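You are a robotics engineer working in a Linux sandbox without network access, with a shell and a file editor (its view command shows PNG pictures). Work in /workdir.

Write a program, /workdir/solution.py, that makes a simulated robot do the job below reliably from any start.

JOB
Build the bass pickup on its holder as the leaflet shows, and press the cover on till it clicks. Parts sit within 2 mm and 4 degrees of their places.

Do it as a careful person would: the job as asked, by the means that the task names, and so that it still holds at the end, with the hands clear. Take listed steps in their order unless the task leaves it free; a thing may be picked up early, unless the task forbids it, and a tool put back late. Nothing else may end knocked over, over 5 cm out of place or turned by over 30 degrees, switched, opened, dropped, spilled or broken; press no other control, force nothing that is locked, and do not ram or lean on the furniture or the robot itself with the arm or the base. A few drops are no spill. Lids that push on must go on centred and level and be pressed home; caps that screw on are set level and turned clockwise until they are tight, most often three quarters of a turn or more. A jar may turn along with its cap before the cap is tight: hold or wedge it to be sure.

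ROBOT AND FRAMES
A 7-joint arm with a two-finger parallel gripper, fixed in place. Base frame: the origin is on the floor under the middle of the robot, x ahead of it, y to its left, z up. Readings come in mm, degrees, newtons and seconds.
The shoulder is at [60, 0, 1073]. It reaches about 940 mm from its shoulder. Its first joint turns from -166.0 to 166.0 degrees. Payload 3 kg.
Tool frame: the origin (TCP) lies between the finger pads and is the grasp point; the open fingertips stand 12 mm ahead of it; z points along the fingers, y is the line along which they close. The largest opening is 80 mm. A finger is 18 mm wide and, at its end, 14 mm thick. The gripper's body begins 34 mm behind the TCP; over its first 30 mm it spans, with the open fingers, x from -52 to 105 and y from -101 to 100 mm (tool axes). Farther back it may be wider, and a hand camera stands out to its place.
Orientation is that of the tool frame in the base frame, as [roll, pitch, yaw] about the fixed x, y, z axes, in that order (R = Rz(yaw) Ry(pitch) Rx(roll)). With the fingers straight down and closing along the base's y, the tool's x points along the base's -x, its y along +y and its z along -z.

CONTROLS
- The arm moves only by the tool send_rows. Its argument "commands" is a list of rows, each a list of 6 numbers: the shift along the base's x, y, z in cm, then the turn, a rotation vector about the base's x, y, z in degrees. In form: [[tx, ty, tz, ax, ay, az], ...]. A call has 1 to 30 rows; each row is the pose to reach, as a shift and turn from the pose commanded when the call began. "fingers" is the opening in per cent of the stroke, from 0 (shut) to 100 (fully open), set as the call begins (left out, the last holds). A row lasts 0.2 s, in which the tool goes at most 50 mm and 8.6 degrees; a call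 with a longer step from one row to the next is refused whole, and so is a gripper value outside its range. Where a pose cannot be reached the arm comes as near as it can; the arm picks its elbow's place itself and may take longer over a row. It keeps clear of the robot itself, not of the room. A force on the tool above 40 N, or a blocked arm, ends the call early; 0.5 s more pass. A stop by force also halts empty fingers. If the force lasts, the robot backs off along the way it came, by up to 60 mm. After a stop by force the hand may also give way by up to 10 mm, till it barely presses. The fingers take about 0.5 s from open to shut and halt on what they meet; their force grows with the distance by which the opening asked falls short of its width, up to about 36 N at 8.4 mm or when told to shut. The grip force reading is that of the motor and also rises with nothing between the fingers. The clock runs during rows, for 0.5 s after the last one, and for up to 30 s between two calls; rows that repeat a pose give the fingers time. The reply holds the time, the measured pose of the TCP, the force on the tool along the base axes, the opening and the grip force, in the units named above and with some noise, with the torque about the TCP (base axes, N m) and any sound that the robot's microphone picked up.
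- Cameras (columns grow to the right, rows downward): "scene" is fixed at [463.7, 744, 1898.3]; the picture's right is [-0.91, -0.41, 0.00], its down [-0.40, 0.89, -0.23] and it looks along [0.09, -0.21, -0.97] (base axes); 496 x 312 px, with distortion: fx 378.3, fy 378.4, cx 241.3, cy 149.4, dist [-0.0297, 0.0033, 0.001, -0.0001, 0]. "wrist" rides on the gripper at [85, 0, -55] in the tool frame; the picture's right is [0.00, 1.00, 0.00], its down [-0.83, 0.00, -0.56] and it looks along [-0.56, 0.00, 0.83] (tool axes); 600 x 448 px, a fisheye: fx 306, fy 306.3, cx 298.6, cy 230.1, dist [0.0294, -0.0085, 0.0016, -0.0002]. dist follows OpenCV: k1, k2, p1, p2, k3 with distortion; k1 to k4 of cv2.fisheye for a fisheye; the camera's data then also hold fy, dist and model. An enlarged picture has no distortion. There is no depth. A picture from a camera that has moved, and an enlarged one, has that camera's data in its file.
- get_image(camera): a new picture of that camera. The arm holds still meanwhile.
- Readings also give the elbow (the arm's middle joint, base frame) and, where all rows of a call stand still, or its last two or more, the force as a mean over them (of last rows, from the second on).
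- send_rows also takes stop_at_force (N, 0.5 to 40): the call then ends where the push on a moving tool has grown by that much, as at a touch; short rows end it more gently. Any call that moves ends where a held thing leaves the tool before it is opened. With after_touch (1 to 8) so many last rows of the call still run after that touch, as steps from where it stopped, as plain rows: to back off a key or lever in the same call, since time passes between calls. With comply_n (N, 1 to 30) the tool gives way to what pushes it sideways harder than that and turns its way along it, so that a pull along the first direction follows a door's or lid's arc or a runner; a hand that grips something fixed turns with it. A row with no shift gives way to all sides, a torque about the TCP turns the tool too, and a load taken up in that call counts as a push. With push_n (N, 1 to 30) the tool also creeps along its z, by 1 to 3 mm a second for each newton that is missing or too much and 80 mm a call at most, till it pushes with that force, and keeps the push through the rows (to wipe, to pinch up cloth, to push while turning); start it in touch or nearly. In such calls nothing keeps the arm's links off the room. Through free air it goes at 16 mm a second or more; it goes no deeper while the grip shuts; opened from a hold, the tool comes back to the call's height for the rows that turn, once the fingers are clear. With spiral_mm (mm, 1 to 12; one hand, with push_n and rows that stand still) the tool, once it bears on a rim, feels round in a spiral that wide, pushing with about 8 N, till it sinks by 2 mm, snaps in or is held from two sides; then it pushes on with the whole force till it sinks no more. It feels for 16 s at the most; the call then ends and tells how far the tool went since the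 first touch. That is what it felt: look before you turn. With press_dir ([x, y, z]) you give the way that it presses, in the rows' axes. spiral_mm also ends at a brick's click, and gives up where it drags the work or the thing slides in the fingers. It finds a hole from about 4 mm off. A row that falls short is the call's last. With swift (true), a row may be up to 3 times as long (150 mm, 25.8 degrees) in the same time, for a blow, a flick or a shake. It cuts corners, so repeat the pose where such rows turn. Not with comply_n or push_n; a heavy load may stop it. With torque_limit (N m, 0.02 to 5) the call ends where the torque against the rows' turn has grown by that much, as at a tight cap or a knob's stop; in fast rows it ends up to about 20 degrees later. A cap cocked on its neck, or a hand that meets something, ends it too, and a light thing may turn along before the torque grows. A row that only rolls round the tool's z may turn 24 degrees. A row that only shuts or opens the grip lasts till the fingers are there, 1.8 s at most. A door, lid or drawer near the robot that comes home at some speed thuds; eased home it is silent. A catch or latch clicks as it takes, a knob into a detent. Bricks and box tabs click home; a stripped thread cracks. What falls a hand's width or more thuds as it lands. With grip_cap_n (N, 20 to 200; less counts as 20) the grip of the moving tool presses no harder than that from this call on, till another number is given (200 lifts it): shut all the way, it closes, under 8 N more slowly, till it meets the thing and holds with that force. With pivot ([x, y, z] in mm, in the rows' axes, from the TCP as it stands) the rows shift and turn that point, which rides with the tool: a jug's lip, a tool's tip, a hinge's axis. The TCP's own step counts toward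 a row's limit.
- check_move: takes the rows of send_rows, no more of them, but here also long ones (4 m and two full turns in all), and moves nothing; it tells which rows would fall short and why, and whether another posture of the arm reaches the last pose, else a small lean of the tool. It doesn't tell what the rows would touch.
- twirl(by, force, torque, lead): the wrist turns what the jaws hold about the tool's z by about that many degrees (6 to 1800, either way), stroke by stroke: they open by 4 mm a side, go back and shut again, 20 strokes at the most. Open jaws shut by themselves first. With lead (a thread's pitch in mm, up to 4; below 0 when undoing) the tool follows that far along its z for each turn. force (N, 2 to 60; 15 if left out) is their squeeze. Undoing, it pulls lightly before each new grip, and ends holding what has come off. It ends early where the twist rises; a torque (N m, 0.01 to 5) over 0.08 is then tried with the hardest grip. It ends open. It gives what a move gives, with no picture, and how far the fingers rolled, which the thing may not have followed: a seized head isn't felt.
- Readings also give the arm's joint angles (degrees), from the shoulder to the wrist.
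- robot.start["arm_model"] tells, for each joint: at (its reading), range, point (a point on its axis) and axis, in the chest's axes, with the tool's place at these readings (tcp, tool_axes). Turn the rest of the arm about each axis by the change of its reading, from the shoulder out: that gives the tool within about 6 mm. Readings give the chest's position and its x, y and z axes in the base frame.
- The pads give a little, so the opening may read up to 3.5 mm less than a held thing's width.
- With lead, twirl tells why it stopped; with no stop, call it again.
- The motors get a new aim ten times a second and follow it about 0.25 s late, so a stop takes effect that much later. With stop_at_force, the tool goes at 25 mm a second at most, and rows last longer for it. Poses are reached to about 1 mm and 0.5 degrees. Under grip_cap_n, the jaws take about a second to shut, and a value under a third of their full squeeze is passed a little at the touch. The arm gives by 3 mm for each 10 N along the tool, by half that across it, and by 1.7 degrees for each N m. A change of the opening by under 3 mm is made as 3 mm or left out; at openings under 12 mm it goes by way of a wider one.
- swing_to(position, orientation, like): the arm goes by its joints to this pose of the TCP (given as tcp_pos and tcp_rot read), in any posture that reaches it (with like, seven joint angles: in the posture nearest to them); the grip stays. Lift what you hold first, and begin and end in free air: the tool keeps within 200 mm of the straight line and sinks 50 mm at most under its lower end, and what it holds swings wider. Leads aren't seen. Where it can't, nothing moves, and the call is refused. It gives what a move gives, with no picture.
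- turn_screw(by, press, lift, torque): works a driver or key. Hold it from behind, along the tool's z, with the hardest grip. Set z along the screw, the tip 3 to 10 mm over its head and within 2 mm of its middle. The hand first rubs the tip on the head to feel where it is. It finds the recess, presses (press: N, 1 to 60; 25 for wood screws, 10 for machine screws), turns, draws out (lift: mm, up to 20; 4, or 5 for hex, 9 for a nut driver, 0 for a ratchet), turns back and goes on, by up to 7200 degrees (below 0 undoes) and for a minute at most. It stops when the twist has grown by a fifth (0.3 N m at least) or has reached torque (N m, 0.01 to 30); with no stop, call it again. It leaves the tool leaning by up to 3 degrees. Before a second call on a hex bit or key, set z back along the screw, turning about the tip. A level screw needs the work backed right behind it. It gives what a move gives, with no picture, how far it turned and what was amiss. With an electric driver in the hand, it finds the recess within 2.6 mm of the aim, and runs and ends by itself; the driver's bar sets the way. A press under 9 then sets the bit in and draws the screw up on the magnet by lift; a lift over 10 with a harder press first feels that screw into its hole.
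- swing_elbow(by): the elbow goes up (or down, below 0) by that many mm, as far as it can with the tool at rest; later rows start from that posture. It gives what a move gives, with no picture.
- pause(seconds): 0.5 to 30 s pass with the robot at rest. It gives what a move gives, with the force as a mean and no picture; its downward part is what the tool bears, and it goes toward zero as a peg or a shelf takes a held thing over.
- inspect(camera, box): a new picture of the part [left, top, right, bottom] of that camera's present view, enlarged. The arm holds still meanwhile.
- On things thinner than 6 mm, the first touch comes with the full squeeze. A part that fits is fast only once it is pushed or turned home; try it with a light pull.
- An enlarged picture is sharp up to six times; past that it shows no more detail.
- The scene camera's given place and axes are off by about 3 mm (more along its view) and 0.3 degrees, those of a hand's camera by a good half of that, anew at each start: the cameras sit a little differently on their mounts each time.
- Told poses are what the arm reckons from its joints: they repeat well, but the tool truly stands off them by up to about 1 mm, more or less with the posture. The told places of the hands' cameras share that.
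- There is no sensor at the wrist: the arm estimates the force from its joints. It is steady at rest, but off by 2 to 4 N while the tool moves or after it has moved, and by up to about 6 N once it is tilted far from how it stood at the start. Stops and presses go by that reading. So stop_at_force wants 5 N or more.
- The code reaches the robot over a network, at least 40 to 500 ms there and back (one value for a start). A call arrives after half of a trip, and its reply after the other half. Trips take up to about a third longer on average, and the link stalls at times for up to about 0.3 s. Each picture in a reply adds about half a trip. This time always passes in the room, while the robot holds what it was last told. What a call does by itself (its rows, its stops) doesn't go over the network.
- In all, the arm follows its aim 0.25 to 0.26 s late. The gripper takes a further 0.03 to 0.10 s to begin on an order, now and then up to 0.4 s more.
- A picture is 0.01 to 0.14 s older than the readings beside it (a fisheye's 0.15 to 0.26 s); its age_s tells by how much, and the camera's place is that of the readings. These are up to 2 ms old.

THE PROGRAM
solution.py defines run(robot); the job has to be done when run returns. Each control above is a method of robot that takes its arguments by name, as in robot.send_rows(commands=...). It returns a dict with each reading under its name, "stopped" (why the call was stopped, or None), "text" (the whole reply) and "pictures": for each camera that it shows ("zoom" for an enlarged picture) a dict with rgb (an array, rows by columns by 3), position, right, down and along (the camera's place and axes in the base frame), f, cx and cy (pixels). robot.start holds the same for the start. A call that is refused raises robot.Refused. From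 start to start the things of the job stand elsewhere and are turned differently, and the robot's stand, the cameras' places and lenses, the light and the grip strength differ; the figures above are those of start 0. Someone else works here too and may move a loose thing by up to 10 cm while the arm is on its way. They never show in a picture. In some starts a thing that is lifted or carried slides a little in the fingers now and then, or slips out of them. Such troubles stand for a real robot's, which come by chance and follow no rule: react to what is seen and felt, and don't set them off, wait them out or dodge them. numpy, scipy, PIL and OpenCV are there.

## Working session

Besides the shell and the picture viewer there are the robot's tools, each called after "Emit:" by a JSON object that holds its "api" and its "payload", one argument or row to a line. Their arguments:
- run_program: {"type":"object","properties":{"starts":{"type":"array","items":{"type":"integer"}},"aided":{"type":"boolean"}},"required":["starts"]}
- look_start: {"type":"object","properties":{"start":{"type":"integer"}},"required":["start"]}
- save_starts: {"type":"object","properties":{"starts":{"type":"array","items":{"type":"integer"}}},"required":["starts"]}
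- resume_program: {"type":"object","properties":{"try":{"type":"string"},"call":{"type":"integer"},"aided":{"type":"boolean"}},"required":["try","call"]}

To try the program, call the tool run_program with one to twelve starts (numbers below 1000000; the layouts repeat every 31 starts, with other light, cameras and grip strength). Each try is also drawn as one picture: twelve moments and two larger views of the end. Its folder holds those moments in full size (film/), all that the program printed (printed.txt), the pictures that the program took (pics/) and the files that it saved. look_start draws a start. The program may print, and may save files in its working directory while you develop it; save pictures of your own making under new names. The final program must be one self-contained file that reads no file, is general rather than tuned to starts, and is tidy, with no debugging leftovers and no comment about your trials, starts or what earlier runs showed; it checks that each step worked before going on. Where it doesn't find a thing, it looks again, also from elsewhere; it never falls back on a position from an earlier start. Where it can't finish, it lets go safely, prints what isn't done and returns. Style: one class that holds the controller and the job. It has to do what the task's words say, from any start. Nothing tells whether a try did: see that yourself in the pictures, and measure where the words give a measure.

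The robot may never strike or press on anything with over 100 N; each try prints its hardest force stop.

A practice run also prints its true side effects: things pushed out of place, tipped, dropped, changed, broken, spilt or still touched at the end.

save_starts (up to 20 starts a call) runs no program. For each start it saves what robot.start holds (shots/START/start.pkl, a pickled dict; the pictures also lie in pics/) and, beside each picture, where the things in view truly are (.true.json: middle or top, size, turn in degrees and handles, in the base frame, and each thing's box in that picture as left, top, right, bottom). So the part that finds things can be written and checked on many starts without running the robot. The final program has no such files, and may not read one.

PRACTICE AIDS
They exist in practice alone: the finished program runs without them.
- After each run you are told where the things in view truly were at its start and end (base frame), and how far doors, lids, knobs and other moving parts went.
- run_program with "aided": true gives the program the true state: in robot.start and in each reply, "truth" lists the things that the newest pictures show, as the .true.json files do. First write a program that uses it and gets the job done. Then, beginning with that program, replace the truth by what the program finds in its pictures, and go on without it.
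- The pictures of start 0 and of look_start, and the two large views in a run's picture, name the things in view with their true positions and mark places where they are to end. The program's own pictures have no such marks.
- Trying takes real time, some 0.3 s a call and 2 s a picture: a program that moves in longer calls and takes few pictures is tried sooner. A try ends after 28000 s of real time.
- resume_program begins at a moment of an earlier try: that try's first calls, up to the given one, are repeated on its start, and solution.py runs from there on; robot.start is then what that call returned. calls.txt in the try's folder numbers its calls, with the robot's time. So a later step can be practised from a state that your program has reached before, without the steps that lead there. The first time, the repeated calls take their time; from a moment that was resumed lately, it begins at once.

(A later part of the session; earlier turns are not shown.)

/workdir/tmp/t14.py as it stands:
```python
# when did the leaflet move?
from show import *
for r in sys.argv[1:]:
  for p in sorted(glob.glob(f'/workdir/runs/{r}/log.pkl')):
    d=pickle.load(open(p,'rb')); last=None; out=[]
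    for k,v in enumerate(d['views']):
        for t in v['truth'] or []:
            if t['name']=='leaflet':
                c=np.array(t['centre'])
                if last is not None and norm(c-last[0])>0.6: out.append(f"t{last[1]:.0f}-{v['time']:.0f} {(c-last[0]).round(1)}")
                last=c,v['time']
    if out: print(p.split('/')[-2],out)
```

Emit:
{"api": "run_program", "payload": {
  "starts": [186,194,207,208,209,210,211,212,213,215,216],
  "aided": true
}}

```text
start 186: the program ran to its end; ended at 659 s after 351 calls; force stops 0; side effects: none; picture: runs/036_start186/film.png
truly, at the start (base frame, mm): pickup baseplate middle [411.0, 430.0, 925.0], turned -70.0 degrees; bar magnet middle [650.0, 438.0, 903.0], turned -113.0 degrees; wound coil middle [713.0, 399.0, 907.0], turned -5.0 degrees; pole piece middle [546.0, 416.0, 909.0], turned 153.0 degrees; pole piece middle [566.0, 560.0, 915.0], turned -12.0 degrees; pole piece middle [479.0, 411.0, 909.0], turned 117.0 degrees; pole piece middle [470.0, 560.0, 909.0], turned -60.0 degrees; pickup cover middle [720.0, 517.0, 912.0], turned 18.0 degrees; leaflet middle [555.0, 258.0, 1033.0], turned 180.0 degrees; pickup parts board middle [415.0, 512.0, 908.0], turned 180.0 degrees
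truly, at the end (base frame, mm): pickup baseplate middle [565.0, 512.0, 930.0], turned 0.0 degrees; bar magnet middle [565.0, 512.0, 927.0], turned -180.0 degrees; wound coil middle [565.0, 512.0, 937.0], turned 0.0 degrees; pole piece middle [537.0, 512.0, 940.0], turned -178.0 degrees; pole piece middle [593.0, 512.0, 940.0], turned -102.0 degrees; pole piece middle [575.0, 512.0, 940.0], turned 147.0 degrees; pole piece middle [556.0, 512.0, 940.0], turned -59.0 degrees; pickup cover middle [565.0, 512.0, 936.0], turned 0.0 degrees; pickup parts board middle [415.0, 512.0, 908.0], turned -180.0 degrees; leaflet middle [555.0, 258.0, 1033.0], turned 180.0 degrees; blue bar clamp handle middle [558.0, 659.0, 747.0], turned to -0.0 degrees (shut 0.0, open 360.0); blue bar clamp pad middle [654.0, 659.0, 747.0], slid to -0.0 (shut 0.0, open 25.0); blue bar clamp jaw middle [615.0, 660.0, 734.0], slid to 0.0 (shut 0.0, open 420.0); fret spacing card middle [948.0, 501.0, 902.0], turned 118.0 degrees; blue bar clamp middle [740.0, 660.0, 734.0], turned -180.0 degrees; grey bar clamp handle middle [538.0, 669.0, 608.0], turned to 0.0 degrees (shut 0.0, open 360.0)
truly, parts that move: blue bar clamp handle turns from 0 (shut) to 360 (open) degrees: -0 at the start, -0 to -0 on the way, -0 at the end; blue bar clamp jaw slides from 0 (shut) to 420 (open) mm: 0 at the start, 0 to 0 on the way, 0 at the end; blue bar clamp pad slides from 0 (shut) to 25 (open) mm: -0 at the start, -0 to -0 on the way, -0 at the end; grey bar clamp handle turns from 0 (shut) to 360 (open) degrees: 0 at the start, 0 to 0 on the way, 0 at the end; grey bar clamp jaw slides from 0 (shut) to 420 (open) mm: 0 at the start, 0 to 0 on the way, 0 at the end; outer handscrew handle turns from 0 (shut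) to 360 (open) degrees: -0 at the start, -0 to -0 on the way, -0 at the end; handscrew jaw turns from -12 (shut) to 38 (open) degrees: -0 at the start, -0 to -0 on the way, -0 at the end
177 drag [-48.5  35.3   0. ] p 15 r-20 room 44
482 Trying again: the pole piece cannot be reached.
656 The pickup is built, and its cover has clicked home.
659 built 8 real 1466s cpu 261s views 67

start 194: the program ran to its end; ended at 1079 s after 545 calls; force stops 0; side effects: none; picture: runs/036_start194/film.png
truly, at the start (base frame, mm): pickup baseplate middle [377.0, 672.0, 913.0], turned -30.0 degrees; bar magnet middle [284.0, 597.0, 920.0], turned -90.0 degrees; wound coil middle [556.0, 663.0, 907.0], turned 18.0 degrees; pole piece middle [296.0, 536.0, 918.0], turned 114.0 degrees; pole piece middle [293.0, 443.0, 909.0], turned -145.0 degrees; pole piece middle [383.0, 543.0, 905.0], turned 91.0 degrees; pole piece middle [338.0, 545.0, 918.0], turned 16.0 degrees; pickup cover middle [640.0, 491.0, 912.0], turned -23.0 degrees; leaflet middle [458.0, 310.0, 1033.0], turned 180.0 degrees; pickup parts board middle [315.0, 562.0, 908.0], turned 180.0 degrees
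truly, at the end (base frame, mm): pickup baseplate middle [466.0, 562.0, 930.0], turned -180.0 degrees; wound coil middle [465.0, 562.0, 937.0], turned 0.0 degrees; pole piece middle [456.0, 562.0, 940.0], turned 83.0 degrees; pole piece middle [474.0, 562.0, 940.0], turned -43.0 degrees; pole piece middle [494.0, 562.0, 940.0], turned -165.0 degrees; pole piece middle [437.0, 562.0, 940.0], turned -28.0 degrees; pickup cover middle [466.0, 562.0, 936.0], turned 0.0 degrees; pickup parts board middle [315.0, 562.0, 908.0], turned 180.0 degrees; leaflet middle [458.0, 310.0, 1033.0], turned 180.0 degrees; blue bar clamp handle middle [459.0, 709.0, 747.0], turned to -0.0 degrees (shut 0.0, open 360.0); blue bar clamp pad middle [554.0, 709.0, 747.0], slid to -0.0 (shut 0.0, open 25.0); blue bar clamp jaw middle [515.0, 709.0, 734.0], slid to 0.0 (shut 0.0, open 420.0); fret spacing card middle [849.0, 551.0, 902.0], turned 118.0 degrees; blue bar clamp middle [640.0, 709.0, 734.0], turned 180.0 degrees; grey bar clamp handle middle [439.0, 719.0, 608.0], turned to 0.0 degrees (shut 0.0, open 360.0); grey bar clamp pad middle [535.0, 719.0, 608.0], slid to 0.0 (shut 0.0, open 25.0)
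truly, parts that move: outer handscrew handle turns from 0 (shut) to 360 (open) degrees: -0 at the start, -0 to -0 on the way, -0 at the end; blue bar clamp handle turns from 0 (shut) to 360 (open) degrees: -0 at the start, -0 to -0 on the way, -0 at the end; blue bar clamp pad slides from 0 (shut) to 25 (open) mm: -0 at the start, -0 to -0 on the way, -0 at the end; blue bar clamp jaw slides from 0 (shut) to 420 (open) mm: 0 at the start, 0 to 0 on the way, 0 at the end; grey bar clamp handle turns from 0 (shut) to 360 (open) degrees: 0 at the start, 0 to 0 on the way, 0 at the end; grey bar clamp pad slides from 0 (shut) to 25 (open) mm: 0 at the start, 0 to 0 on the way, 0 at the end; grey bar clamp jaw slides from 0 (shut) to 420 (open) mm: 0 at the start, 0 to 0 on the way, 0 at the end; handscrew jaw turns from -12 (shut) to 38 (open) degrees: -0 at the start, -0 to -0 on the way, -0 at the end
90 put_down baseplate
184 Trying again: the magnet cannot be reached.
242 Trying again: the magnet cannot be reached.
520 not seated coil
608 Trying again: the arm cannot take the planned posture.
852 Trying again: the fingers missed the pole piece.
912 put_down pole piece
1076 The pickup is built, and its cover has clicked home.
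1079 built 8 real 2060s cpu 366s views 98

start 207: the program ran to its end; ended at 568 s after 296 calls; force stops 0; side effects: none; picture: runs/036_start207/film.png
truly, at the start (base frame, mm): pickup baseplate middle [343.0, 456.0, 925.0], turned 83.0 degrees; bar magnet middle [429.0, 553.0, 903.0], turned -66.0 degrees; wound coil middle [601.0, 414.0, 907.0], turned -94.0 degrees; pole piece middle [437.0, 410.0, 909.0], turned -31.0 degrees; pole piece middle [367.0, 322.0, 909.0], turned -178.0 degrees; pole piece middle [479.0, 565.0, 909.0], turned -84.0 degrees; pickup cover middle [590.0, 524.0, 912.0], turned -106.0 degrees
truly, at the end (base frame, mm): pickup baseplate middle [465.0, 462.0, 930.0], turned 0.0 degrees; wound coil middle [465.0, 462.0, 937.0], turned 0.0 degrees; pole piece middle [494.0, 463.0, 940.0], turned -151.0 degrees; pole piece middle [437.0, 462.0, 940.0], turned -121.0 degrees; pole piece middle [475.0, 463.0, 940.0], turned 122.0 degrees; pole piece middle [456.0, 462.0, 940.0], turned -20.0 degrees; pickup cover middle [465.0, 462.0, 936.0], turned 1.0 degrees; pickup parts board middle [329.0, 480.0, 908.0], turned 174.0 degrees; leaflet middle [455.0, 208.0, 1033.0], turned 180.0 degrees; blue bar clamp handle middle [459.0, 609.0, 747.0], turned to -0.0 degrees (shut 0.0, open 360.0); blue bar clamp pad middle [554.0, 609.0, 747.0], slid to -0.0 (shut 0.0, open 25.0); blue bar clamp jaw middle [515.0, 609.0, 734.0], slid to 0.0 (shut 0.0, open 420.0); fret spacing card middle [849.0, 451.0, 902.0], turned 118.0 degrees; blue bar clamp middle [640.0, 609.0, 734.0], turned 180.0 degrees; grey bar clamp handle middle [439.0, 619.0, 608.0], turned to 0.0 degrees (shut 0.0, open 360.0); grey bar clamp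 pad middle [534.0, 619.0, 608.0], slid to 0.0 (shut 0.0, open 25.0)
truly, parts that move: blue bar clamp handle turns from 0 (shut) to 360 (open) degrees: -0 at the start, -0 to -0 on the way, -0 at the end; blue bar clamp jaw slides from 0 (shut) to 420 (open) mm: 0 at the start, 0 to 0 on the way, 0 at the end; blue bar clamp pad slides from 0 (shut) to 25 (open) mm: -0 at the start, -0 to -0 on the way, -0 at the end; grey bar clamp handle turns from 0 (shut) to 360 (open) degrees: 0 at the start, 0 to 0 on the way, 0 at the end; grey bar clamp jaw slides from 0 (shut) to 420 (open) mm: 0 at the start, 0 to 0 on the way, 0 at the end; grey bar clamp pad slides from 0 (shut) to 25 (open) mm: 0 at the start, 0 to 0 on the way, 0 at the end; outer handscrew handle turns from 0 (shut) to 360 (open) degrees: -0 at the start, -0 to -0 on the way, -0 at the end; handscrew jaw turns from -12 (shut) to 38 (open) degrees: -0 at the start, -0 to -0 on the way, -0 at the end
565 The pickup is built, and its cover has clicked home.
568 built 8 real 1197s cpu 202s views 55

start 208: the program ran to its end; ended at 546 s after 278 calls; force stops 0; side effects: none; picture: runs/036_start208/film.png
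truly, at the start (base frame, mm): pickup baseplate middle [543.0, 184.0, 923.0], turned -25.0 degrees; bar magnet middle [614.0, 363.0, 903.0], turned 39.0 degrees; wound coil middle [516.0, 454.0, 907.0], turned 18.0 degrees; pole piece middle [378.0, 528.0, 909.0], turned 13.0 degrees; pole piece middle [321.0, 379.0, 909.0], turned -26.0 degrees; pole piece middle [397.0, 431.0, 909.0], turned -125.0 degrees; pole piece middle [438.0, 461.0, 909.0], turned 35.0 degrees; pickup cover middle [327.0, 569.0, 912.0], turned -110.0 degrees; pickup parts board middle [597.0, 246.0, 908.0], turned -45.0 degrees
truly, at the end (base frame, mm): pickup baseplate middle [476.0, 355.0, 930.0], turned -45.0 degrees; wound coil middle [477.0, 355.0, 937.0], turned -45.0 degrees; pole piece middle [456.0, 376.0, 940.0], turned -1.0 degrees; pole piece middle [470.0, 362.0, 940.0], turned -41.0 degrees; pole piece middle [497.0, 335.0, 940.0], turned -154.0 degrees; pole piece middle [484.0, 349.0, 940.0], turned 25.0 degrees; pickup cover middle [476.0, 355.0, 936.0], turned -45.0 degrees; pickup parts board middle [597.0, 246.0, 908.0], turned -45.0 degrees; leaflet middle [662.0, 528.0, 1033.0], turned -45.0 degrees; blue bar clamp handle middle [376.0, 247.0, 747.0], turned to -0.0 degrees (shut 0.0, open 360.0); blue bar clamp pad middle [309.0, 315.0, 747.0], slid to -0.0 (shut 0.0, open 25.0); blue bar clamp jaw middle [336.0, 287.0, 734.0], slid to 0.0 (shut 0.0, open 420.0); fret spacing card middle [213.0, 635.0, 902.0], turned -107.0 degrees; blue bar clamp middle [248.0, 375.0, 734.0], turned -45.0 degrees; grey bar clamp handle middle [383.0, 226.0, 608.0], turned to 0.0 degrees (shut 0.0, open 360.0); grey bar clamp pad middle [316.0, 293.0, 608.0], slid to 0.0 (shut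 0.0, open 25.0)
truly, parts that move: blue bar clamp handle turns from 0 (shut) to 360 (open) degrees: -0 at the start, -0 to -0 on the way, -0 at the end; blue bar clamp jaw slides from 0 (shut) to 420 (open) mm: 0 at the start, 0 to 0 on the way, 0 at the end; blue bar clamp pad slides from 0 (shut) to 25 (open) mm: -0 at the start, -0 to -0 on the way, -0 at the end; grey bar clamp handle turns from 0 (shut) to 360 (open) degrees: 0 at the start, 0 to 0 on the way, 0 at the end; grey bar clamp jaw slides from 0 (shut) to 420 (open) mm: 0 at the start, 0 to 0 on the way, 0 at the end; grey bar clamp pad slides from 0 (shut) to 25 (open) mm: 0 at the start, 0 to 0 on the way, 0 at the end; outer handscrew handle turns from 0 (shut) to 360 (open) degrees: -0 at the start, -0 to -0 on the way, -0 at the end; handscrew jaw turns from -12 (shut) to 38 (open) degrees: -0 at the start, -0 to -0 on the way, -0 at the end
542 The pickup is built, and its cover has clicked home.
546 built 8 real 1243s cpu 206s views 55

start 209: the program ran to its end; ended at 621 s after 338 calls; force stops 0; side effects: none; picture: runs/036_start209/film.png
truly, at the start (base frame, mm): pickup baseplate middle [421.0, 335.0, 913.0], turned -106.0 degrees; bar magnet middle [582.0, 364.0, 903.0], turned 67.0 degrees; wound coil middle [420.0, 547.0, 907.0], turned -172.0 degrees; pole piece middle [566.0, 462.0, 909.0], turned 172.0 degrees; pole piece middle [602.0, 443.0, 909.0], turned -36.0 degrees; pole piece middle [544.0, 383.0, 909.0], turned -13.0 degrees; pole piece middle [388.0, 459.0, 909.0], turned -84.0 degrees; pickup cover middle [547.0, 601.0, 912.0], turned 95.0 degrees; pickup parts board middle [505.0, 243.0, 908.0], turned -89.0 degrees
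truly, at the end (base frame, mm): pickup baseplate middle [489.0, 415.0, 930.0], turned -90.0 degrees; wound coil middle [489.0, 415.0, 937.0], turned 90.0 degrees; pole piece middle [489.0, 443.0, 940.0], turned 160.0 degrees; pole piece middle [489.0, 424.0, 940.0], turned -80.0 degrees; pole piece middle [489.0, 405.0, 940.0], turned 77.0 degrees; pole piece middle [489.0, 386.0, 940.0], turned -101.0 degrees; pickup cover middle [489.0, 415.0, 936.0], turned 90.0 degrees; pickup parts board middle [505.0, 243.0, 908.0], turned -89.0 degrees; leaflet middle [744.0, 409.0, 1033.0], turned -90.0 degrees; blue bar clamp handle middle [341.0, 408.0, 747.0], turned to -0.0 degrees (shut 0.0, open 360.0); blue bar clamp pad middle [341.0, 504.0, 747.0], slid to -0.0 (shut 0.0, open 25.0); blue bar clamp jaw middle [340.0, 465.0, 734.0], slid to 0.0 (shut 0.0, open 420.0); fret spacing card middle [499.0, 798.0, 902.0], turned -152.0 degrees; blue bar clamp middle [341.0, 590.0, 734.0], turned -90.0 degrees; grey bar clamp handle middle [331.0, 388.0, 608.0], turned to 0.0 degrees (shut 0.0, open 360.0); outer handscrew handle middle [677.0, 794.0, 926.0], turned to -0.0 degrees (shut 0.0, open 360.0)
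truly, parts that move: blue bar clamp handle turns from 0 (shut) to 360 (open) degrees: -0 at the start, -0 to -0 on the way, -0 at the end; blue bar clamp pad slides from 0 (shut) to 25 (open) mm: -0 at the start, -0 to -0 on the way, -0 at the end; blue bar clamp jaw slides from 0 (shut) to 420 (open) mm: 0 at the start, 0 to 0 on the way, 0 at the end; grey bar clamp handle turns from 0 (shut) to 360 (open) degrees: 0 at the start, 0 to 0 on the way, 0 at the end; grey bar clamp jaw slides from 0 (shut) to 420 (open) mm: 0 at the start, 0 to 0 on the way, 0 at the end; grey bar clamp pad slides from 0 (shut) to 25 (open) mm: 0 at the start, 0 to 0 on the way, 0 at the end; outer handscrew handle turns from 0 (shut) to 360 (open) degrees: -0 at the start, -0 to -0 on the way, -0 at the end; handscrew jaw turns from -12 (shut) to 38 (open) degrees: -0 at the start, -0 to -0 on the way, -0 at the end
198 Trying again: the part slipped out of the fingers.
618 The pickup is built, and its cover has clicked home.
621 built 8 real 1377s cpu 233s views 64

start 210: the program ran to its end; ended at 598 s after 309 calls; force stops 0; side effects: none; picture: runs/036_start210/film.png
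truly, at the start (base frame, mm): pickup baseplate middle [533.0, 268.0, 913.0], turned 38.0 degrees; bar magnet middle [322.0, 465.0, 903.0], turned -146.0 degrees; wound coil middle [296.0, 405.0, 907.0], turned 145.0 degrees; pole piece middle [373.0, 330.0, 909.0], turned 108.0 degrees; pole piece middle [518.0, 504.0, 909.0], turned -124.0 degrees; pole piece middle [465.0, 482.0, 909.0], turned 18.0 degrees; pole piece middle [380.0, 537.0, 909.0], turned 22.0 degrees; pickup cover middle [273.0, 545.0, 912.0], turned 113.0 degrees; pickup parts board middle [516.0, 331.0, 908.0], turned -52.0 degrees
truly, at the end (base frame, mm): pickup baseplate middle [405.0, 427.0, 930.0], turned 135.0 degrees; wound coil middle [406.0, 427.0, 937.0], turned 135.0 degrees; pole piece middle [426.0, 407.0, 940.0], turned 121.0 degrees; pole piece middle [412.0, 420.0, 940.0], turned 176.0 degrees; pole piece middle [399.0, 434.0, 940.0], turned 3.0 degrees; pole piece middle [385.0, 447.0, 940.0], turned 5.0 degrees; pickup cover middle [405.0, 427.0, 936.0], turned 135.0 degrees; pickup parts board middle [516.0, 331.0, 908.0], turned -52.0 degrees; leaflet middle [592.0, 599.0, 1033.0], turned -45.0 degrees; blue bar clamp handle middle [306.0, 317.0, 747.0], turned to -0.0 degrees (shut 0.0, open 360.0); blue bar clamp pad middle [238.0, 385.0, 747.0], slid to -0.0 (shut 0.0, open 25.0); blue bar clamp jaw middle [265.0, 357.0, 734.0], slid to 0.0 (shut 0.0, open 420.0); fret spacing card middle [142.0, 705.0, 902.0], turned -107.0 degrees; blue bar clamp middle [177.0, 446.0, 734.0], turned -45.0 degrees; grey bar clamp handle middle [313.0, 296.0, 608.0], turned to 0.0 degrees (shut 0.0, open 360.0); outer handscrew handle middle [270.0, 828.0, 926.0], turned to -0.0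 degrees (shut 0.0, open 360.0)
truly, parts that move: blue bar clamp handle turns from 0 (shut) to 360 (open) degrees: -0 at the start, -0 to -0 on the way, -0 at the end; blue bar clamp jaw slides from 0 (shut) to 420 (open) mm: 0 at the start, 0 to 0 on the way, 0 at the end; blue bar clamp pad slides from 0 (shut) to 25 (open) mm: -0 at the start, -0 to -0 on the way, -0 at the end; grey bar clamp handle turns from 0 (shut) to 360 (open) degrees: 0 at the start, 0 to 0 on the way, 0 at the end; grey bar clamp jaw slides from 0 (shut) to 420 (open) mm: 0 at the start, 0 to 0 on the way, 0 at the end; grey bar clamp pad slides from 0 (shut) to 25 (open) mm: 0 at the start, 0 to 0 on the way, 0 at the end; outer handscrew handle turns from 0 (shut) to 360 (open) degrees: -0 at the start, -0 to -0 on the way, -0 at the end
151 put_down magnet
595 The pickup is built, and its cover has clicked home.
598 built 8 real 1299s cpu 229s views 59

start 211: the program ran to its end; ended at 616 s after 335 calls; force stops 1, the hardest at 40 N; side effects: none; picture: runs/036_start211/film.png
truly, at the start (base frame, mm): pickup baseplate middle [333.0, 647.0, 925.0], turned -90.0 degrees; bar magnet middle [269.0, 600.0, 912.0], turned 154.0 degrees; wound coil middle [693.0, 619.0, 907.0], turned -19.0 degrees; pole piece middle [285.0, 690.0, 918.0], turned 91.0 degrees; pole piece middle [393.0, 550.0, 909.0], turned 2.0 degrees; pole piece middle [569.0, 508.0, 909.0], turned 81.0 degrees; pickup cover middle [670.0, 527.0, 912.0], turned -146.0 degrees; pickup parts board middle [315.0, 612.0, 908.0], turned -180.0 degrees; leaflet middle [452.0, 353.0, 1033.0], turned 179.0 degrees
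truly, at the end (base frame, mm): pickup baseplate middle [465.0, 612.0, 930.0], turned 180.0 degrees; wound coil middle [465.0, 612.0, 937.0], turned 0.0 degrees; pole piece middle [455.0, 612.0, 940.0], turned 78.0 degrees; pole piece middle [436.0, 612.0, 940.0], turned 46.0 degrees; pole piece middle [494.0, 612.0, 940.0], turned -144.0 degrees; pole piece middle [475.0, 612.0, 940.0], turned 111.0 degrees; pickup cover middle [465.0, 612.0, 936.0], turned -179.0 degrees; pickup parts board middle [315.0, 612.0, 908.0], turned -180.0 degrees; leaflet middle [452.0, 353.0, 1033.0], turned 179.0 degrees; blue bar clamp handle middle [458.0, 759.0, 747.0], turned to -0.0 degrees (shut 0.0, open 360.0); blue bar clamp pad middle [554.0, 759.0, 747.0], slid to -0.0 (shut 0.0, open 25.0); blue bar clamp jaw middle [515.0, 760.0, 734.0], slid to 0.0 (shut 0.0, open 420.0); fret spacing card middle [848.0, 601.0, 902.0], turned 118.0 degrees; blue bar clamp middle [640.0, 760.0, 734.0], turned -180.0 degrees; grey bar clamp handle middle [438.0, 769.0, 608.0], turned to 0.0 degrees (shut 0.0, open 360.0); grey bar clamp pad middle [534.0, 769.0, 608.0], slid to 0.0 (shut 0.0, open 25.0)
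truly, parts that move: blue bar clamp handle turns from 0 (shut) to 360 (open) degrees: -0 at the start, -0 to -0 on the way, -0 at the end; blue bar clamp jaw slides from 0 (shut) to 420 (open) mm: 0 at the start, 0 to 0 on the way, 0 at the end; blue bar clamp pad slides from 0 (shut) to 25 (open) mm: -0 at the start, -0 to -0 on the way, -0 at the end; grey bar clamp handle turns from 0 (shut) to 360 (open) degrees: 0 at the start, 0 to 0 on the way, 0 at the end; grey bar clamp jaw slides from 0 (shut) to 420 (open) mm: 0 at the start, 0 to 0 on the way, 0 at the end; grey bar clamp pad slides from 0 (shut) to 25 (open) mm: 0 at the start, 0 to 0 on the way, 0 at the end; outer handscrew handle turns from 0 (shut) to 360 (open) degrees: -0 at the start, -0 to -0 on the way, -0 at the end; handscrew jaw turns from -12 (shut) to 38 (open) degrees: -0 at the start, -0 to -0 on the way, -0 at the end
129 put_down magnet
187 drag [-88.  -18.7   0. ] p 45 r8 room 11
613 The pickup is built, and its cover has clicked home.
616 built 8 real 1407s cpu 251s views 65

start 212: the program ran to its end; ended at 583 s after 297 calls; force stops 0; side effects: none; picture: runs/036_start212/film.png
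truly, at the start (base frame, mm): pickup baseplate middle [543.0, 548.0, 911.0], turned 33.0 degrees; bar magnet middle [617.0, 423.0, 903.0], turned 11.0 degrees; wound coil middle [738.0, 410.0, 907.0], turned 154.0 degrees; pole piece middle [450.0, 357.0, 909.0], turned -14.0 degrees; pole piece middle [375.0, 503.0, 918.0], turned 127.0 degrees; pole piece middle [534.0, 348.0, 909.0], turned 159.0 degrees; pole piece middle [597.0, 386.0, 909.0], turned 119.0 degrees; pickup cover middle [692.0, 550.0, 912.0], turned -96.0 degrees; leaflet middle [510.0, 208.0, 1033.0], turned 180.0 degrees
truly, at the end (base frame, mm): pickup baseplate middle [515.0, 462.0, 930.0], turned 0.0 degrees; bar magnet middle [515.0, 462.0, 927.0], turned 0.0 degrees; wound coil middle [515.0, 461.0, 937.0], turned 180.0 degrees; pole piece middle [524.0, 461.0, 940.0], turned 59.0 degrees; pole piece middle [487.0, 461.0, 940.0], turned 110.0 degrees; pole piece middle [505.0, 461.0, 940.0], turned -156.0 degrees; pole piece middle [543.0, 462.0, 940.0], turned 135.0 degrees; pickup cover middle [515.0, 462.0, 936.0], turned 0.0 degrees; pickup parts board middle [366.0, 456.0, 908.0], turned 178.0 degrees; leaflet middle [510.0, 208.0, 1033.0], turned 180.0 degrees; blue bar clamp handle middle [509.0, 609.0, 747.0], turned to -0.0 degrees (shut 0.0, open 360.0); blue bar clamp pad middle [604.0, 609.0, 747.0], slid to -0.0 (shut 0.0, open 25.0); blue bar clamp jaw middle [565.0, 609.0, 734.0], slid to 0.0 (shut 0.0, open 420.0); fret spacing card middle [899.0, 451.0, 902.0], turned 118.0 degrees; blue bar clamp middle [690.0, 609.0, 734.0], turned 180.0 degrees; grey bar clamp handle middle [489.0, 619.0, 608.0], turned to 0.0 degrees (shut 0.0, open 360.0)
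truly, parts that move: blue bar clamp handle turns from 0 (shut) to 360 (open) degrees: -0 at the start, -0 to -0 on the way, -0 at the end; blue bar clamp pad slides from 0 (shut) to 25 (open) mm: -0 at the start, -0 to -0 on the way, -0 at the end; blue bar clamp jaw slides from 0 (shut) to 420 (open) mm: 0 at the start, 0 to 0 on the way, 0 at the end; grey bar clamp handle turns from 0 (shut) to 360 (open) degrees: 0 at the start, 0 to 0 on the way, 0 at the end; grey bar clamp pad slides from 0 (shut) to 25 (open) mm: 0 at the start, 0 to 0 on the way, 0 at the end; grey bar clamp jaw slides from 0 (shut) to 420 (open) mm: 0 at the start, 0 to 0 on the way, 0 at the end; outer handscrew handle turns from 0 (shut) to 360 (open) degrees: -0 at the start, -0 to -0 on the way, -0 at the end; handscrew jaw turns from -12 (shut) to 38 (open) degrees: -0 at the start, -0 to -0 on the way, -0 at the end
580 The pickup is built, and its cover has clicked home.
583 built 8 real 1336s cpu 214s views 55

start 213: the program ran to its end; ended at 1102 s after 500 calls; force stops 0; side effects: none; picture: runs/036_start213/film.png
truly, at the start (base frame, mm): pickup baseplate middle [584.0, 430.0, 908.0], turned 179.0 degrees; bar magnet middle [313.0, 420.0, 906.0], turned -57.0 degrees; wound coil middle [729.0, 490.0, 907.0], turned 102.0 degrees; pole piece middle [399.0, 379.0, 909.0], turned -126.0 degrees; pole piece middle [381.0, 554.0, 918.0], turned 92.0 degrees; pole piece middle [403.0, 597.0, 905.0], turned 117.0 degrees; pole piece middle [597.0, 531.0, 909.0], turned 143.0 degrees; pickup cover middle [769.0, 595.0, 912.0], turned 145.0 degrees; pickup parts board middle [356.0, 530.0, 908.0], turned -172.0 degrees
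truly, at the end (base frame, mm): pickup baseplate middle [515.0, 512.0, 930.0], turned 180.0 degrees; wound coil middle [515.0, 513.0, 937.0], turned -180.0 degrees; pole piece middle [506.0, 513.0, 940.0], turned -70.0 degrees; pole piece middle [487.0, 513.0, 940.0], turned 76.0 degrees; pole piece middle [525.0, 513.0, 940.0], turned -79.0 degrees; pole piece middle [544.0, 513.0, 940.0], turned 159.0 degrees; pickup cover middle [515.0, 512.0, 936.0], turned -180.0 degrees; pickup parts board middle [356.0, 530.0, 908.0], turned -172.0 degrees; leaflet middle [505.0, 258.0, 1033.0], turned 180.0 degrees; blue bar clamp handle middle [509.0, 659.0, 747.0], turned to -0.0 degrees (shut 0.0, open 360.0); blue bar clamp pad middle [604.0, 659.0, 747.0], slid to -0.0 (shut 0.0, open 25.0); blue bar clamp jaw middle [565.0, 659.0, 734.0], slid to 0.0 (shut 0.0, open 420.0); fret spacing card middle [899.0, 501.0, 902.0], turned 118.0 degrees; blue bar clamp middle [690.0, 659.0, 734.0], turned 180.0 degrees; grey bar clamp handle middle [489.0, 669.0, 608.0], turned to 0.0 degrees (shut 0.0, open 360.0); grey bar clamp pad middle [584.0, 669.0, 608.0], slid to 0.0 (shut 0.0, open 25.0)
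truly, parts that move: outer handscrew handle turns from 0 (shut) to 360 (open) degrees: -0 at the start, -0 to -0 on the way, -0 at the end; blue bar clamp pad slides from 0 (shut) to 25 (open) mm: -0 at the start, -0 to -0 on the way, -0 at the end; blue bar clamp handle turns from 0 (shut) to 360 (open) degrees: -0 at the start, -0 to -0 on the way, -0 at the end; blue bar clamp jaw slides from 0 (shut) to 420 (open) mm: 0 at the start, 0 to 0 on the way, 0 at the end; grey bar clamp handle turns from 0 (shut) to 360 (open) degrees: 0 at the start, 0 to 0 on the way, 0 at the end; grey bar clamp pad slides from 0 (shut) to 25 (open) mm: 0 at the start, 0 to 0 on the way, 0 at the end; grey bar clamp jaw slides from 0 (shut) to 420 (open) mm: 0 at the start, 0 to 0 on the way, 0 at the end; handscrew jaw turns from -12 (shut) to 38 (open) degrees: -0 at the start, -0 to -0 on the way, -0 at the end
91 Trying again: the fingers missed the baseplate.
224 put_down magnet
323 drag [-72.8 -52.9   0. ] p 35 r20 room 45
691 put_down pole piece
748 put_down pole piece
845 drag [-45.  -77.9   0. ] p 66 r-8 room 24
934 drag [-72.8 -52.9   0. ] p 35 r20 room 45
1099 The pickup is built, and its cover has clicked home.
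1102 built 8 real 2011s cpu 393s views 92

start 215: the program ran to its end; ended at 765 s after 390 calls; force stops 0; side effects: none; picture: runs/036_start215/film.png
truly, at the start (base frame, mm): pickup baseplate middle [537.0, 570.0, 908.0], turned -33.0 degrees; bar magnet middle [401.0, 483.0, 919.0], turned -169.0 degrees; wound coil middle [668.0, 381.0, 907.0], turned -116.0 degrees; pole piece middle [569.0, 410.0, 909.0], turned -123.0 degrees; pole piece middle [402.0, 336.0, 909.0], turned 97.0 degrees; pole piece middle [510.0, 350.0, 909.0], turned 66.0 degrees; pickup cover middle [670.0, 544.0, 912.0], turned -52.0 degrees; leaflet middle [505.0, 208.0, 1033.0], turned 180.0 degrees
truly, at the end (base frame, mm): pickup baseplate middle [515.0, 462.0, 930.0], turned 0.0 degrees; wound coil middle [515.0, 463.0, 937.0], turned 180.0 degrees; pole piece middle [505.0, 463.0, 940.0], turned 146.0 degrees; pole piece middle [543.0, 462.0, 940.0], turned 139.0 degrees; pole piece middle [524.0, 463.0, 940.0], turned 41.0 degrees; pole piece middle [486.0, 463.0, 940.0], turned 20.0 degrees; pickup cover middle [515.0, 462.0, 936.0], turned 0.0 degrees; pickup parts board middle [358.0, 480.0, 908.0], turned -179.0 degrees; leaflet middle [505.0, 208.0, 1033.0], turned 180.0 degrees; blue bar clamp handle middle [509.0, 609.0, 747.0], turned to -0.0 degrees (shut 0.0, open 360.0); blue bar clamp pad middle [604.0, 609.0, 747.0], slid to -0.0 (shut 0.0, open 25.0); blue bar clamp jaw middle [565.0, 609.0, 734.0], slid to 0.0 (shut 0.0, open 420.0); fret spacing card middle [899.0, 451.0, 902.0], turned 118.0 degrees; blue bar clamp middle [690.0, 609.0, 734.0], turned 180.0 degrees; grey bar clamp pad middle [584.0, 619.0, 608.0], slid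 to 0.0 (shut 0.0, open 25.0); outer handscrew handle middle [895.0, 273.0, 926.0], turned to -0.0 degrees (shut 0.0, open 360.0)
truly, parts that move: blue bar clamp handle turns from 0 (shut) to 360 (open) degrees: -0 at the start, -0 to -0 on the way, -0 at the end; blue bar clamp pad slides from 0 (shut) to 25 (open) mm: -0 at the start, -0 to -0 on the way, -0 at the end; blue bar clamp jaw slides from 0 (shut) to 420 (open) mm: 0 at the start, 0 to 0 on the way, 0 at the end; grey bar clamp pad slides from 0 (shut) to 25 (open) mm: 0 at the start, 0 to 0 on the way, 0 at the end; grey bar clamp jaw slides from 0 (shut) to 420 (open) mm: 0 at the start, 0 to 0 on the way, 0 at the end; grey bar clamp handle turns from 0 (shut) to 360 (open) degrees: 0 at the start, 0 to 0 on the way, 0 at the end; outer handscrew handle turns from 0 (shut) to 360 (open) degrees: -0 at the start, -0 to -0 on the way, -0 at the end; handscrew jaw turns from -12 (shut) to 38 (open) degrees: -0 at the start, -0 to -0 on the way, -0 at the end
146 put_down magnet
253 Trying again: the fingers missed the coil.
612 drag [ -9.4 -89.5   0. ] p 15 r-20 room 42
762 The pickup is built, and its cover has clicked home.
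764 built 8 real 1587s cpu 286s views 72

start 216: the program ran to its end; ended at 638 s after 297 calls; force stops 0; side effects: none; picture: runs/036_start216/film.png
truly, at the start (base frame, mm): pickup baseplate middle [349.0, 650.0, 921.0], turned -143.0 degrees; bar magnet middle [479.0, 705.0, 903.0], turned 18.0 degrees; wound coil middle [490.0, 524.0, 907.0], turned -140.0 degrees; pole piece middle [626.0, 502.0, 909.0], turned -89.0 degrees; pole piece middle [381.0, 562.0, 909.0], turned -108.0 degrees; pole piece middle [593.0, 479.0, 909.0], turned 78.0 degrees; pole piece middle [560.0, 619.0, 909.0], turned 100.0 degrees; pickup cover middle [674.0, 622.0, 912.0], turned 28.0 degrees; leaflet middle [456.0, 355.0, 1033.0], turned -179.0 degrees; pickup parts board middle [308.0, 617.0, 908.0], turned 178.0 degrees
truly, at the end (base frame, mm): pickup baseplate middle [465.0, 612.0, 930.0], turned 180.0 degrees; bar magnet middle [465.0, 612.0, 927.0], turned 0.0 degrees; wound coil middle [466.0, 613.0, 937.0], turned -180.0 degrees; pole piece middle [494.0, 613.0, 940.0], turned -45.0 degrees; pole piece middle [437.0, 612.0, 940.0], turned -109.0 degrees; pole piece middle [475.0, 612.0, 940.0], turned 139.0 degrees; pole piece middle [456.0, 613.0, 940.0], turned 71.0 degrees; pickup cover middle [465.0, 612.0, 936.0], turned 0.0 degrees; pickup parts board middle [308.0, 617.0, 908.0], turned 178.0 degrees; leaflet middle [456.0, 355.0, 1033.0], turned -179.0 degrees; blue bar clamp handle middle [459.0, 759.0, 747.0], turned to -0.0 degrees (shut 0.0, open 360.0); blue bar clamp pad middle [555.0, 759.0, 747.0], slid to -0.0 (shut 0.0, open 25.0); blue bar clamp jaw middle [515.0, 759.0, 734.0], slid to 0.0 (shut 0.0, open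 420.0); fret spacing card middle [849.0, 601.0, 902.0], turned 118.0 degrees; blue bar clamp middle [640.0, 759.0, 734.0], turned 180.0 degrees; grey bar clamp handle middle [439.0, 769.0, 608.0], turned to 0.0 degrees (shut 0.0, open 360.0)
truly, parts that move: blue bar clamp handle turns from 0 (shut) to 360 (open) degrees: -0 at the start, -0 to -0 on the way, -0 at the end; blue bar clamp pad slides from 0 (shut) to 25 (open) mm: -0 at the start, -0 to -0 on the way, -0 at the end; blue bar clamp jaw slides from 0 (shut) to 420 (open) mm: 0 at the start, 0 to 0 on the way, 0 at the end; grey bar clamp handle turns from 0 (shut) to 360 (open) degrees: 0 at the start, 0 to 0 on the way, 0 at the end; grey bar clamp pad slides from 0 (shut) to 25 (open) mm: 0 at the start, 0 to 0 on the way, 0 at the end; grey bar clamp jaw slides from 0 (shut) to 420 (open) mm: 0 at the start, 0 to 0 on the way, 0 at the end; outer handscrew handle turns from 0 (shut) to 360 (open) degrees: -0 at the start, -0 to -0 on the way, -0 at the end; handscrew jaw turns from -12 (shut) to 38 (open) degrees: -0 at the start, -0 to -0 on the way, -0 at the end
634 The pickup is built, and its cover has clicked home.
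638 built 8 real 1288s cpu 207s views 55
```

```bash
cd /workdir/runs; f(){ echo "== $1"; grep -v "swing\|sent" 036_start$1/log.txt | awk -v a=$2 -v b=$3 '$1>=a && $1<=b' | cut -c1-${4:-190}; }; f 186 440 525; f 194 150 300; f 194 490 560; f 194 825 855
```

```text
== 186
449   feel left 0.3 F [ 0.9 -1.  -0.2]
450  fit#37 rest pole v[44, 45] 0.83 [478.3 411.6 899.5 h-29.6 t0.0] d [ 0.1  0.1  0.4 -0.  -0.   0.3] E [-0.9  0.2  0.1]
452   feel left -0.1 F [ 0.9 -0.1 -0.4]
455 TOOK pole piece w 8.0
458  fit#38 held pole v[46] 0.86 [573.6 484.6 964.6 h0.3 t0.3] d [ 0.1  0.  -0.  -0.   0.  -0. ] E [-1.4  0.6 -0.9]
458  fit#39 _fit coil v[46] 0.69 [563.8 512.5 930.4 h0.5 t0.1] d [-0.3 -0.2  0.  -0.  -0.  -0. ] E [-1.2  0.5  0.2]
462  fit#40 held pole v[47] 0.86 [573.7 512.1 948.7 h0.3 t0.3] d [-0. -0. -0. -0. -0. -0.] E [-1.3  0.2 -0.8]
462  fit#41 _fit coil v[46, 47] 0.56 [564.0 512.5 930.5 h0.4 t0.1] d [ 0.2  0.   0.  -0.  -0.  -0. ] E [-1.   0.5  0.2]
464   lined [0.14, -0.03, 0.14, -0.19, -0.16, -0.18] calls 1
466   feel left 0.0 F [ 1.8 -0.1  1.3]
471  fit#42 rest pole v[48] 0.81 [573.8 512.7 929.9 h0.5 t0.0] d [ 0.3  0.2 -0.5  0.1 -0.1  0.1] E [-1.2  0.7 -0.6]
471 SITS pole piece True
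471 -- advance 6
471 plan st16 pole piece ('[565.9 467.0 931.1 h-89.9 t160.0]', 'w', 9.5, 'p', 20, 1.1, 19.5)
482  fit#43 rest pole v[49, 50] 0.49 [558.6 457.2 913.2 h0.2 t90.0] d [  8.1  -7.4   7.2 -90.    0.5   0. ] E [ 54.7  -7.2 -26.8]
482 plan st17 pole piece None
482 !! Trying again: the pole piece cannot be reached.
507 survey v51 cove[719.1 517.1 900.0 h18.6 t0.0]0.32 pole[565.4 559.6 903.0 h0.0 t0.0]0.08
507 -- advance 6
507 plan st19 pole piece ('[565.4 558.0 928.5 h90.1 t152.0]', 'w', 9.5, 'p', 28, 1.0, 19.5)
520  fit#44 rest pole v[55, 56] 0.85 [565.9 559.8 905.4 h0.4 t0.0] d [ 0.2 -0.5  2.4 -0.   0.   0.4] E [-0.2  0.1 -0. ]
520 plan st20 pole piece ('[565.9 558.2 931.0 h90.1 t152.0]', 'w', 9.5, 'p', 28, 0.7, 19.5)
== 194
153  fit#7 held base v[15] 0.51 [465.4 561.4 933.7 h0.2 t0.3] d [-0.  -0.   0.3  0.   0.2  0. ] E [ 0.5  0.3 -0.2]
153  fit#8 _fit hold v[14, 15] 0.50 [465.5 561.8 898.8 h-180.0 t0.1] d [ 0.1  0.3 -0.3  0.1  0.1 -0. ] 
167   lined [0.46, -0.26, 0.21, -0.32, -0.03, -0.1] calls 7
169   feel left 2.0 F [-0.3 -0.9  3.7]
174  fit#9 rest base v[16] 0.62 [466.3 561.4 921.3 h0.2 t2.1] d [ 0.8 -0.4  0.5  2.   0.5  0.2] E [ 0.4 -0.9 -0.6]
174 SITS baseplate True
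174 -- advance 1
174 plan st5 magnet ('[284.1 597.6 932.1 h-89.8 t160.0]', 'w', 12.5, 'p', 20, 0.9, 22.5)
184  fit#10 rest magn v[17, 18] 0.86 [276.1 598.9 901.7 h90.1 t8.3] d [ -1.5  -8.  -15.3  -8.3  -0.4  -0.1] E [ -2.   -7.5 -15.4]
184 plan st6 magnet None
184 !! Trying again: the magnet cannot be reached.
225 survey v19 cove[639.4 492.3 900.0 h157.5 t0.0]0.34 pole[337.6 545.6 909.0 h-0.0 t0.0]0.41 pole[295.4 536.5 909.0 h0.0 t0.0]0.36 pole[293.0 443.7 900.0 h0.0 t0.0]0.31 pole[465.5 516.1 903
225 -- advance 1
225 plan st8 magnet ('[283.2 597.1 932.1 h-89.8 t160.0]', 'w', 12.5, 'p', 20, 1.1, 22.5)
242  fit#11 rest magn v[23, 24] 0.75 [276.9 598.2 902.3 h90.0 t0.0] d [ -1.3  -6.3 -14.7   0.    0.   -0.2] E [ -1.3  -7.1 -14.7]
242 plan st9 magnet None
242 !! Trying again: the magnet cannot be reached.
284 survey v25 cove[640.8 492.3 900.0 h157.5 t0.0]0.33 pole[296.9 536.9 909.0 h-0.0 t0.0]0.41 pole[339.0 546.1 909.0 h0.0 t0.0]0.41 pole[294.0 444.3 900.0 h-0.0 t0.0]0.36 pole[462.9 516.9 90
284 -- advance 1
284 plan st11 magnet ('[284.8 598.6 932.1 h-89.9 t160.0]', 'w', 12.5, 'p', 20, 1.2, 22.5)
== 194
496   lined [0.3, 0.04, 0.18, 0.09, 0.19, 0.14] calls 7
496   stop [464.6 562.  953.4] F [1.2 0.  0.8] w 24.4 row 5: the force on the tool changed by as much as was asked
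498   feel left 10.6 F [1.2 0.  0.8]
501  fit#33 held coil v[44] 0.48 [465.4 561.8 940.1 h0.5 t1.7] d [-0.  -0.  -0.  -0.  -0.2  0. ] E [ 0.5 -0.4 -0.2]
501  fit#34 _fit base v[38, 44] 0.51 [465.6 562.0 920.2 h0.4 t2.1] d [ 0.  -0.   0.1 -0.  -0.  -0. ] E [ 0.7 -0.3 -1.7]
513   lined [-0.13, -0.18, -0.01, -0.1, 0.04, -0.01] calls 6
515   feel left 2.5 F [-0.5  0.3  6.5]
520  fit#35 rest coil v[45] 0.58 [465.5 561.2 930.0 h0.2 t0.0] d [-0.2 -0.5  1.8 -2.  -0.5 -0.1] E [ 0.5  0.2 -0.3]
520 !! not seated coil
520 -- advance 2
520 plan st15 coil ('[464.1 561.2 945.0 h0.2 t160.0]', 'w', 25, 'p', 20, 0.9, 35)
527  fit#36 rest coil v[46, 47] 0.42 [466.0 560.9 930.2 h0.1 t0.1] d [ 0.4 -0.3  0.2  0.  -0.  -0.1] E [ 0.9 -0.1 -0. ]
527 plan st16 coil ('[464.6 560.9 945.3 h0.1 t159.9]', 'w', 25, 'p', 20, 0.9, 35)
559   feel left -0.5 F [ 0.9 -1.3  1.1]
560  fit#37 rest coil v[47, 48] 0.61 [465.8 560.9 930.1 h0.2 t0.2] d [-0.1  0.  -0.1 -0.1 -0.1  0.1] E [ 0.8 -0.  -0.1]
== 194
846   feel left -0.1 F [-1.2  2.6  0.9]
847  fit#67 rest pole v[76, 77] 0.56 [460.4 502.1 924.8 h-179.7 t90.0] d [ 0.   0.9  0.1 -0.   0.   0.2] E [ -3.9 -58.9 -15.2]
849   feel left 1.4 F [-0.1  3.   2.4]
852 !! Trying again: the fingers missed the pole piece.
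```

```bash
cd /workdir/runs && f(){ echo "== $1"; grep -v "swing\|sent" 036_start$1/log.txt | awk -v a=$2 -v b=$3 '$1>=a && $1<=b' | cut -c1-${4:-190}; }; f 213 50 150; f 215 225 300; grep REFUSED 036*/log.txt | cut -c1-230; cd ../tmp; python t14.py '036*'
```

```text
== 213
58  fit#0 rest base v[7, 8] 0.60 [584.6 429.4 899.6 h-0.5 t0.1] d [-1.   0.9 -0.4 -0.   0.1  0.3] E [-0.6  0.6 -0.3]
58 plan st2 baseplate ('[562.8 429.6 914.2 h179.5 t179.9]', 'w', 16.9, 'p', 0, 1.7, 26.9)
84   feel left 0.4 F [-0.3  0.4 -0.6]
85  fit#1 rest base v[8, 9] 0.61 [584.7 429.4 899.4 h179.5 t0.1] d [-0.1 -0.1 -0.2  0.1 -0.   0. ] E [65.3  0.1 -0.5]
88   feel left 0.1 F [-0.1  0.7 -0.3]
91 !! Trying again: the fingers missed the baseplate.
113 survey v10 cove[769.6 596.5 900.0 h145.0 t0.0]0.30 pole[597.7 531.4 900.0 h-0.0 t0.0]0.37 pole[399.8 379.1 900.0 h-0.0 t0.0]0.37 pole[381.7 553.9 909.0 h-0.0 t0.0]0.36 pole[396.3 591.1 9
113 -- advance 0
113 plan st4 baseplate ('[627.9 430.1 914.6 h-0.5 t180.0]', 'w', 16.9, 'p', 0, 2.2, 26.9)
128  fit#2 rest base v[14, 15] 0.54 [650.2 429.1 899.9 h-0.5 t1.9] d [ 0.5 -0.8 -0.1 -1.9  0.   0. ] E [0.2 0.4 0. ]
128 plan st5 baseplate ('[628.2 429.9 915.9 h-0.2 t169.8]', 'w', 16.9, 'p', 10, 1.3, 26.9)
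148   feel left 0.1 F [-0.2 -0.2  0.1]
149  fit#3 rest base v[15, 16] 0.60 [649.8 428.9 899.5 h-0.5 t1.7] d [-0.3 -0.2 -0.4  3.4 -0.7  0.1] E [-0.3 -0.3 -0.4]
== 215
246   feel left -0.6 F [0.9 1.8 1.2]
247  fit#18 rest coil v[24, 25] 0.61 [668.7 381.4 900.2 h-116.5 t0.1] d [-0.2 -0.2 -0.5  0.   0.1  0. ] E [-34.5  55.1  -0.1]
250   feel left -0.2 F [1.2 1.  0.7]
253 !! Trying again: the fingers missed the coil.
269 survey v26 cove[669.0 541.3 900.0 h127.8 t0.0]0.36 pole[567.9 408.2 900.0 h0.0 t0.0]0.44 pole[595.0 457.9 900.0 h-0.0 t0.0]0.39 pole[508.9 348.3 900.0 h0.0 t0.0]0.37 pole[400.7 334.4 900
269 -- advance 2
269 plan st10 coil ('[603.4 374.6 915.1 h-123.5 t160.0]', 'w', 25, 'p', 20, 1.0, 35)
284  fit#19 rest coil v[30, 31] 0.46 [604.1 374.6 901.5 h56.6 t0.2] d [-1.7  0.6  1.5  0.1 -0.1  0.1] E [0.3 0.3 1.3]
284 plan st11 coil ('[604.9 375.7 916.6 h-123.4 t159.9]', 'w', 25, 'p', 20, 0.7, 35)
036_start194/log.txt:608   REFUSED [302.1 511.4 989.5] [-180.  -28.   15.] like [ 153.3   52.6  -87.   130.4   49.6   38.3 -157.1] from [ 118.4   75.5  -88.6   98.2   70.6   67.4 -157.7] it found no way there; nothing moved
```

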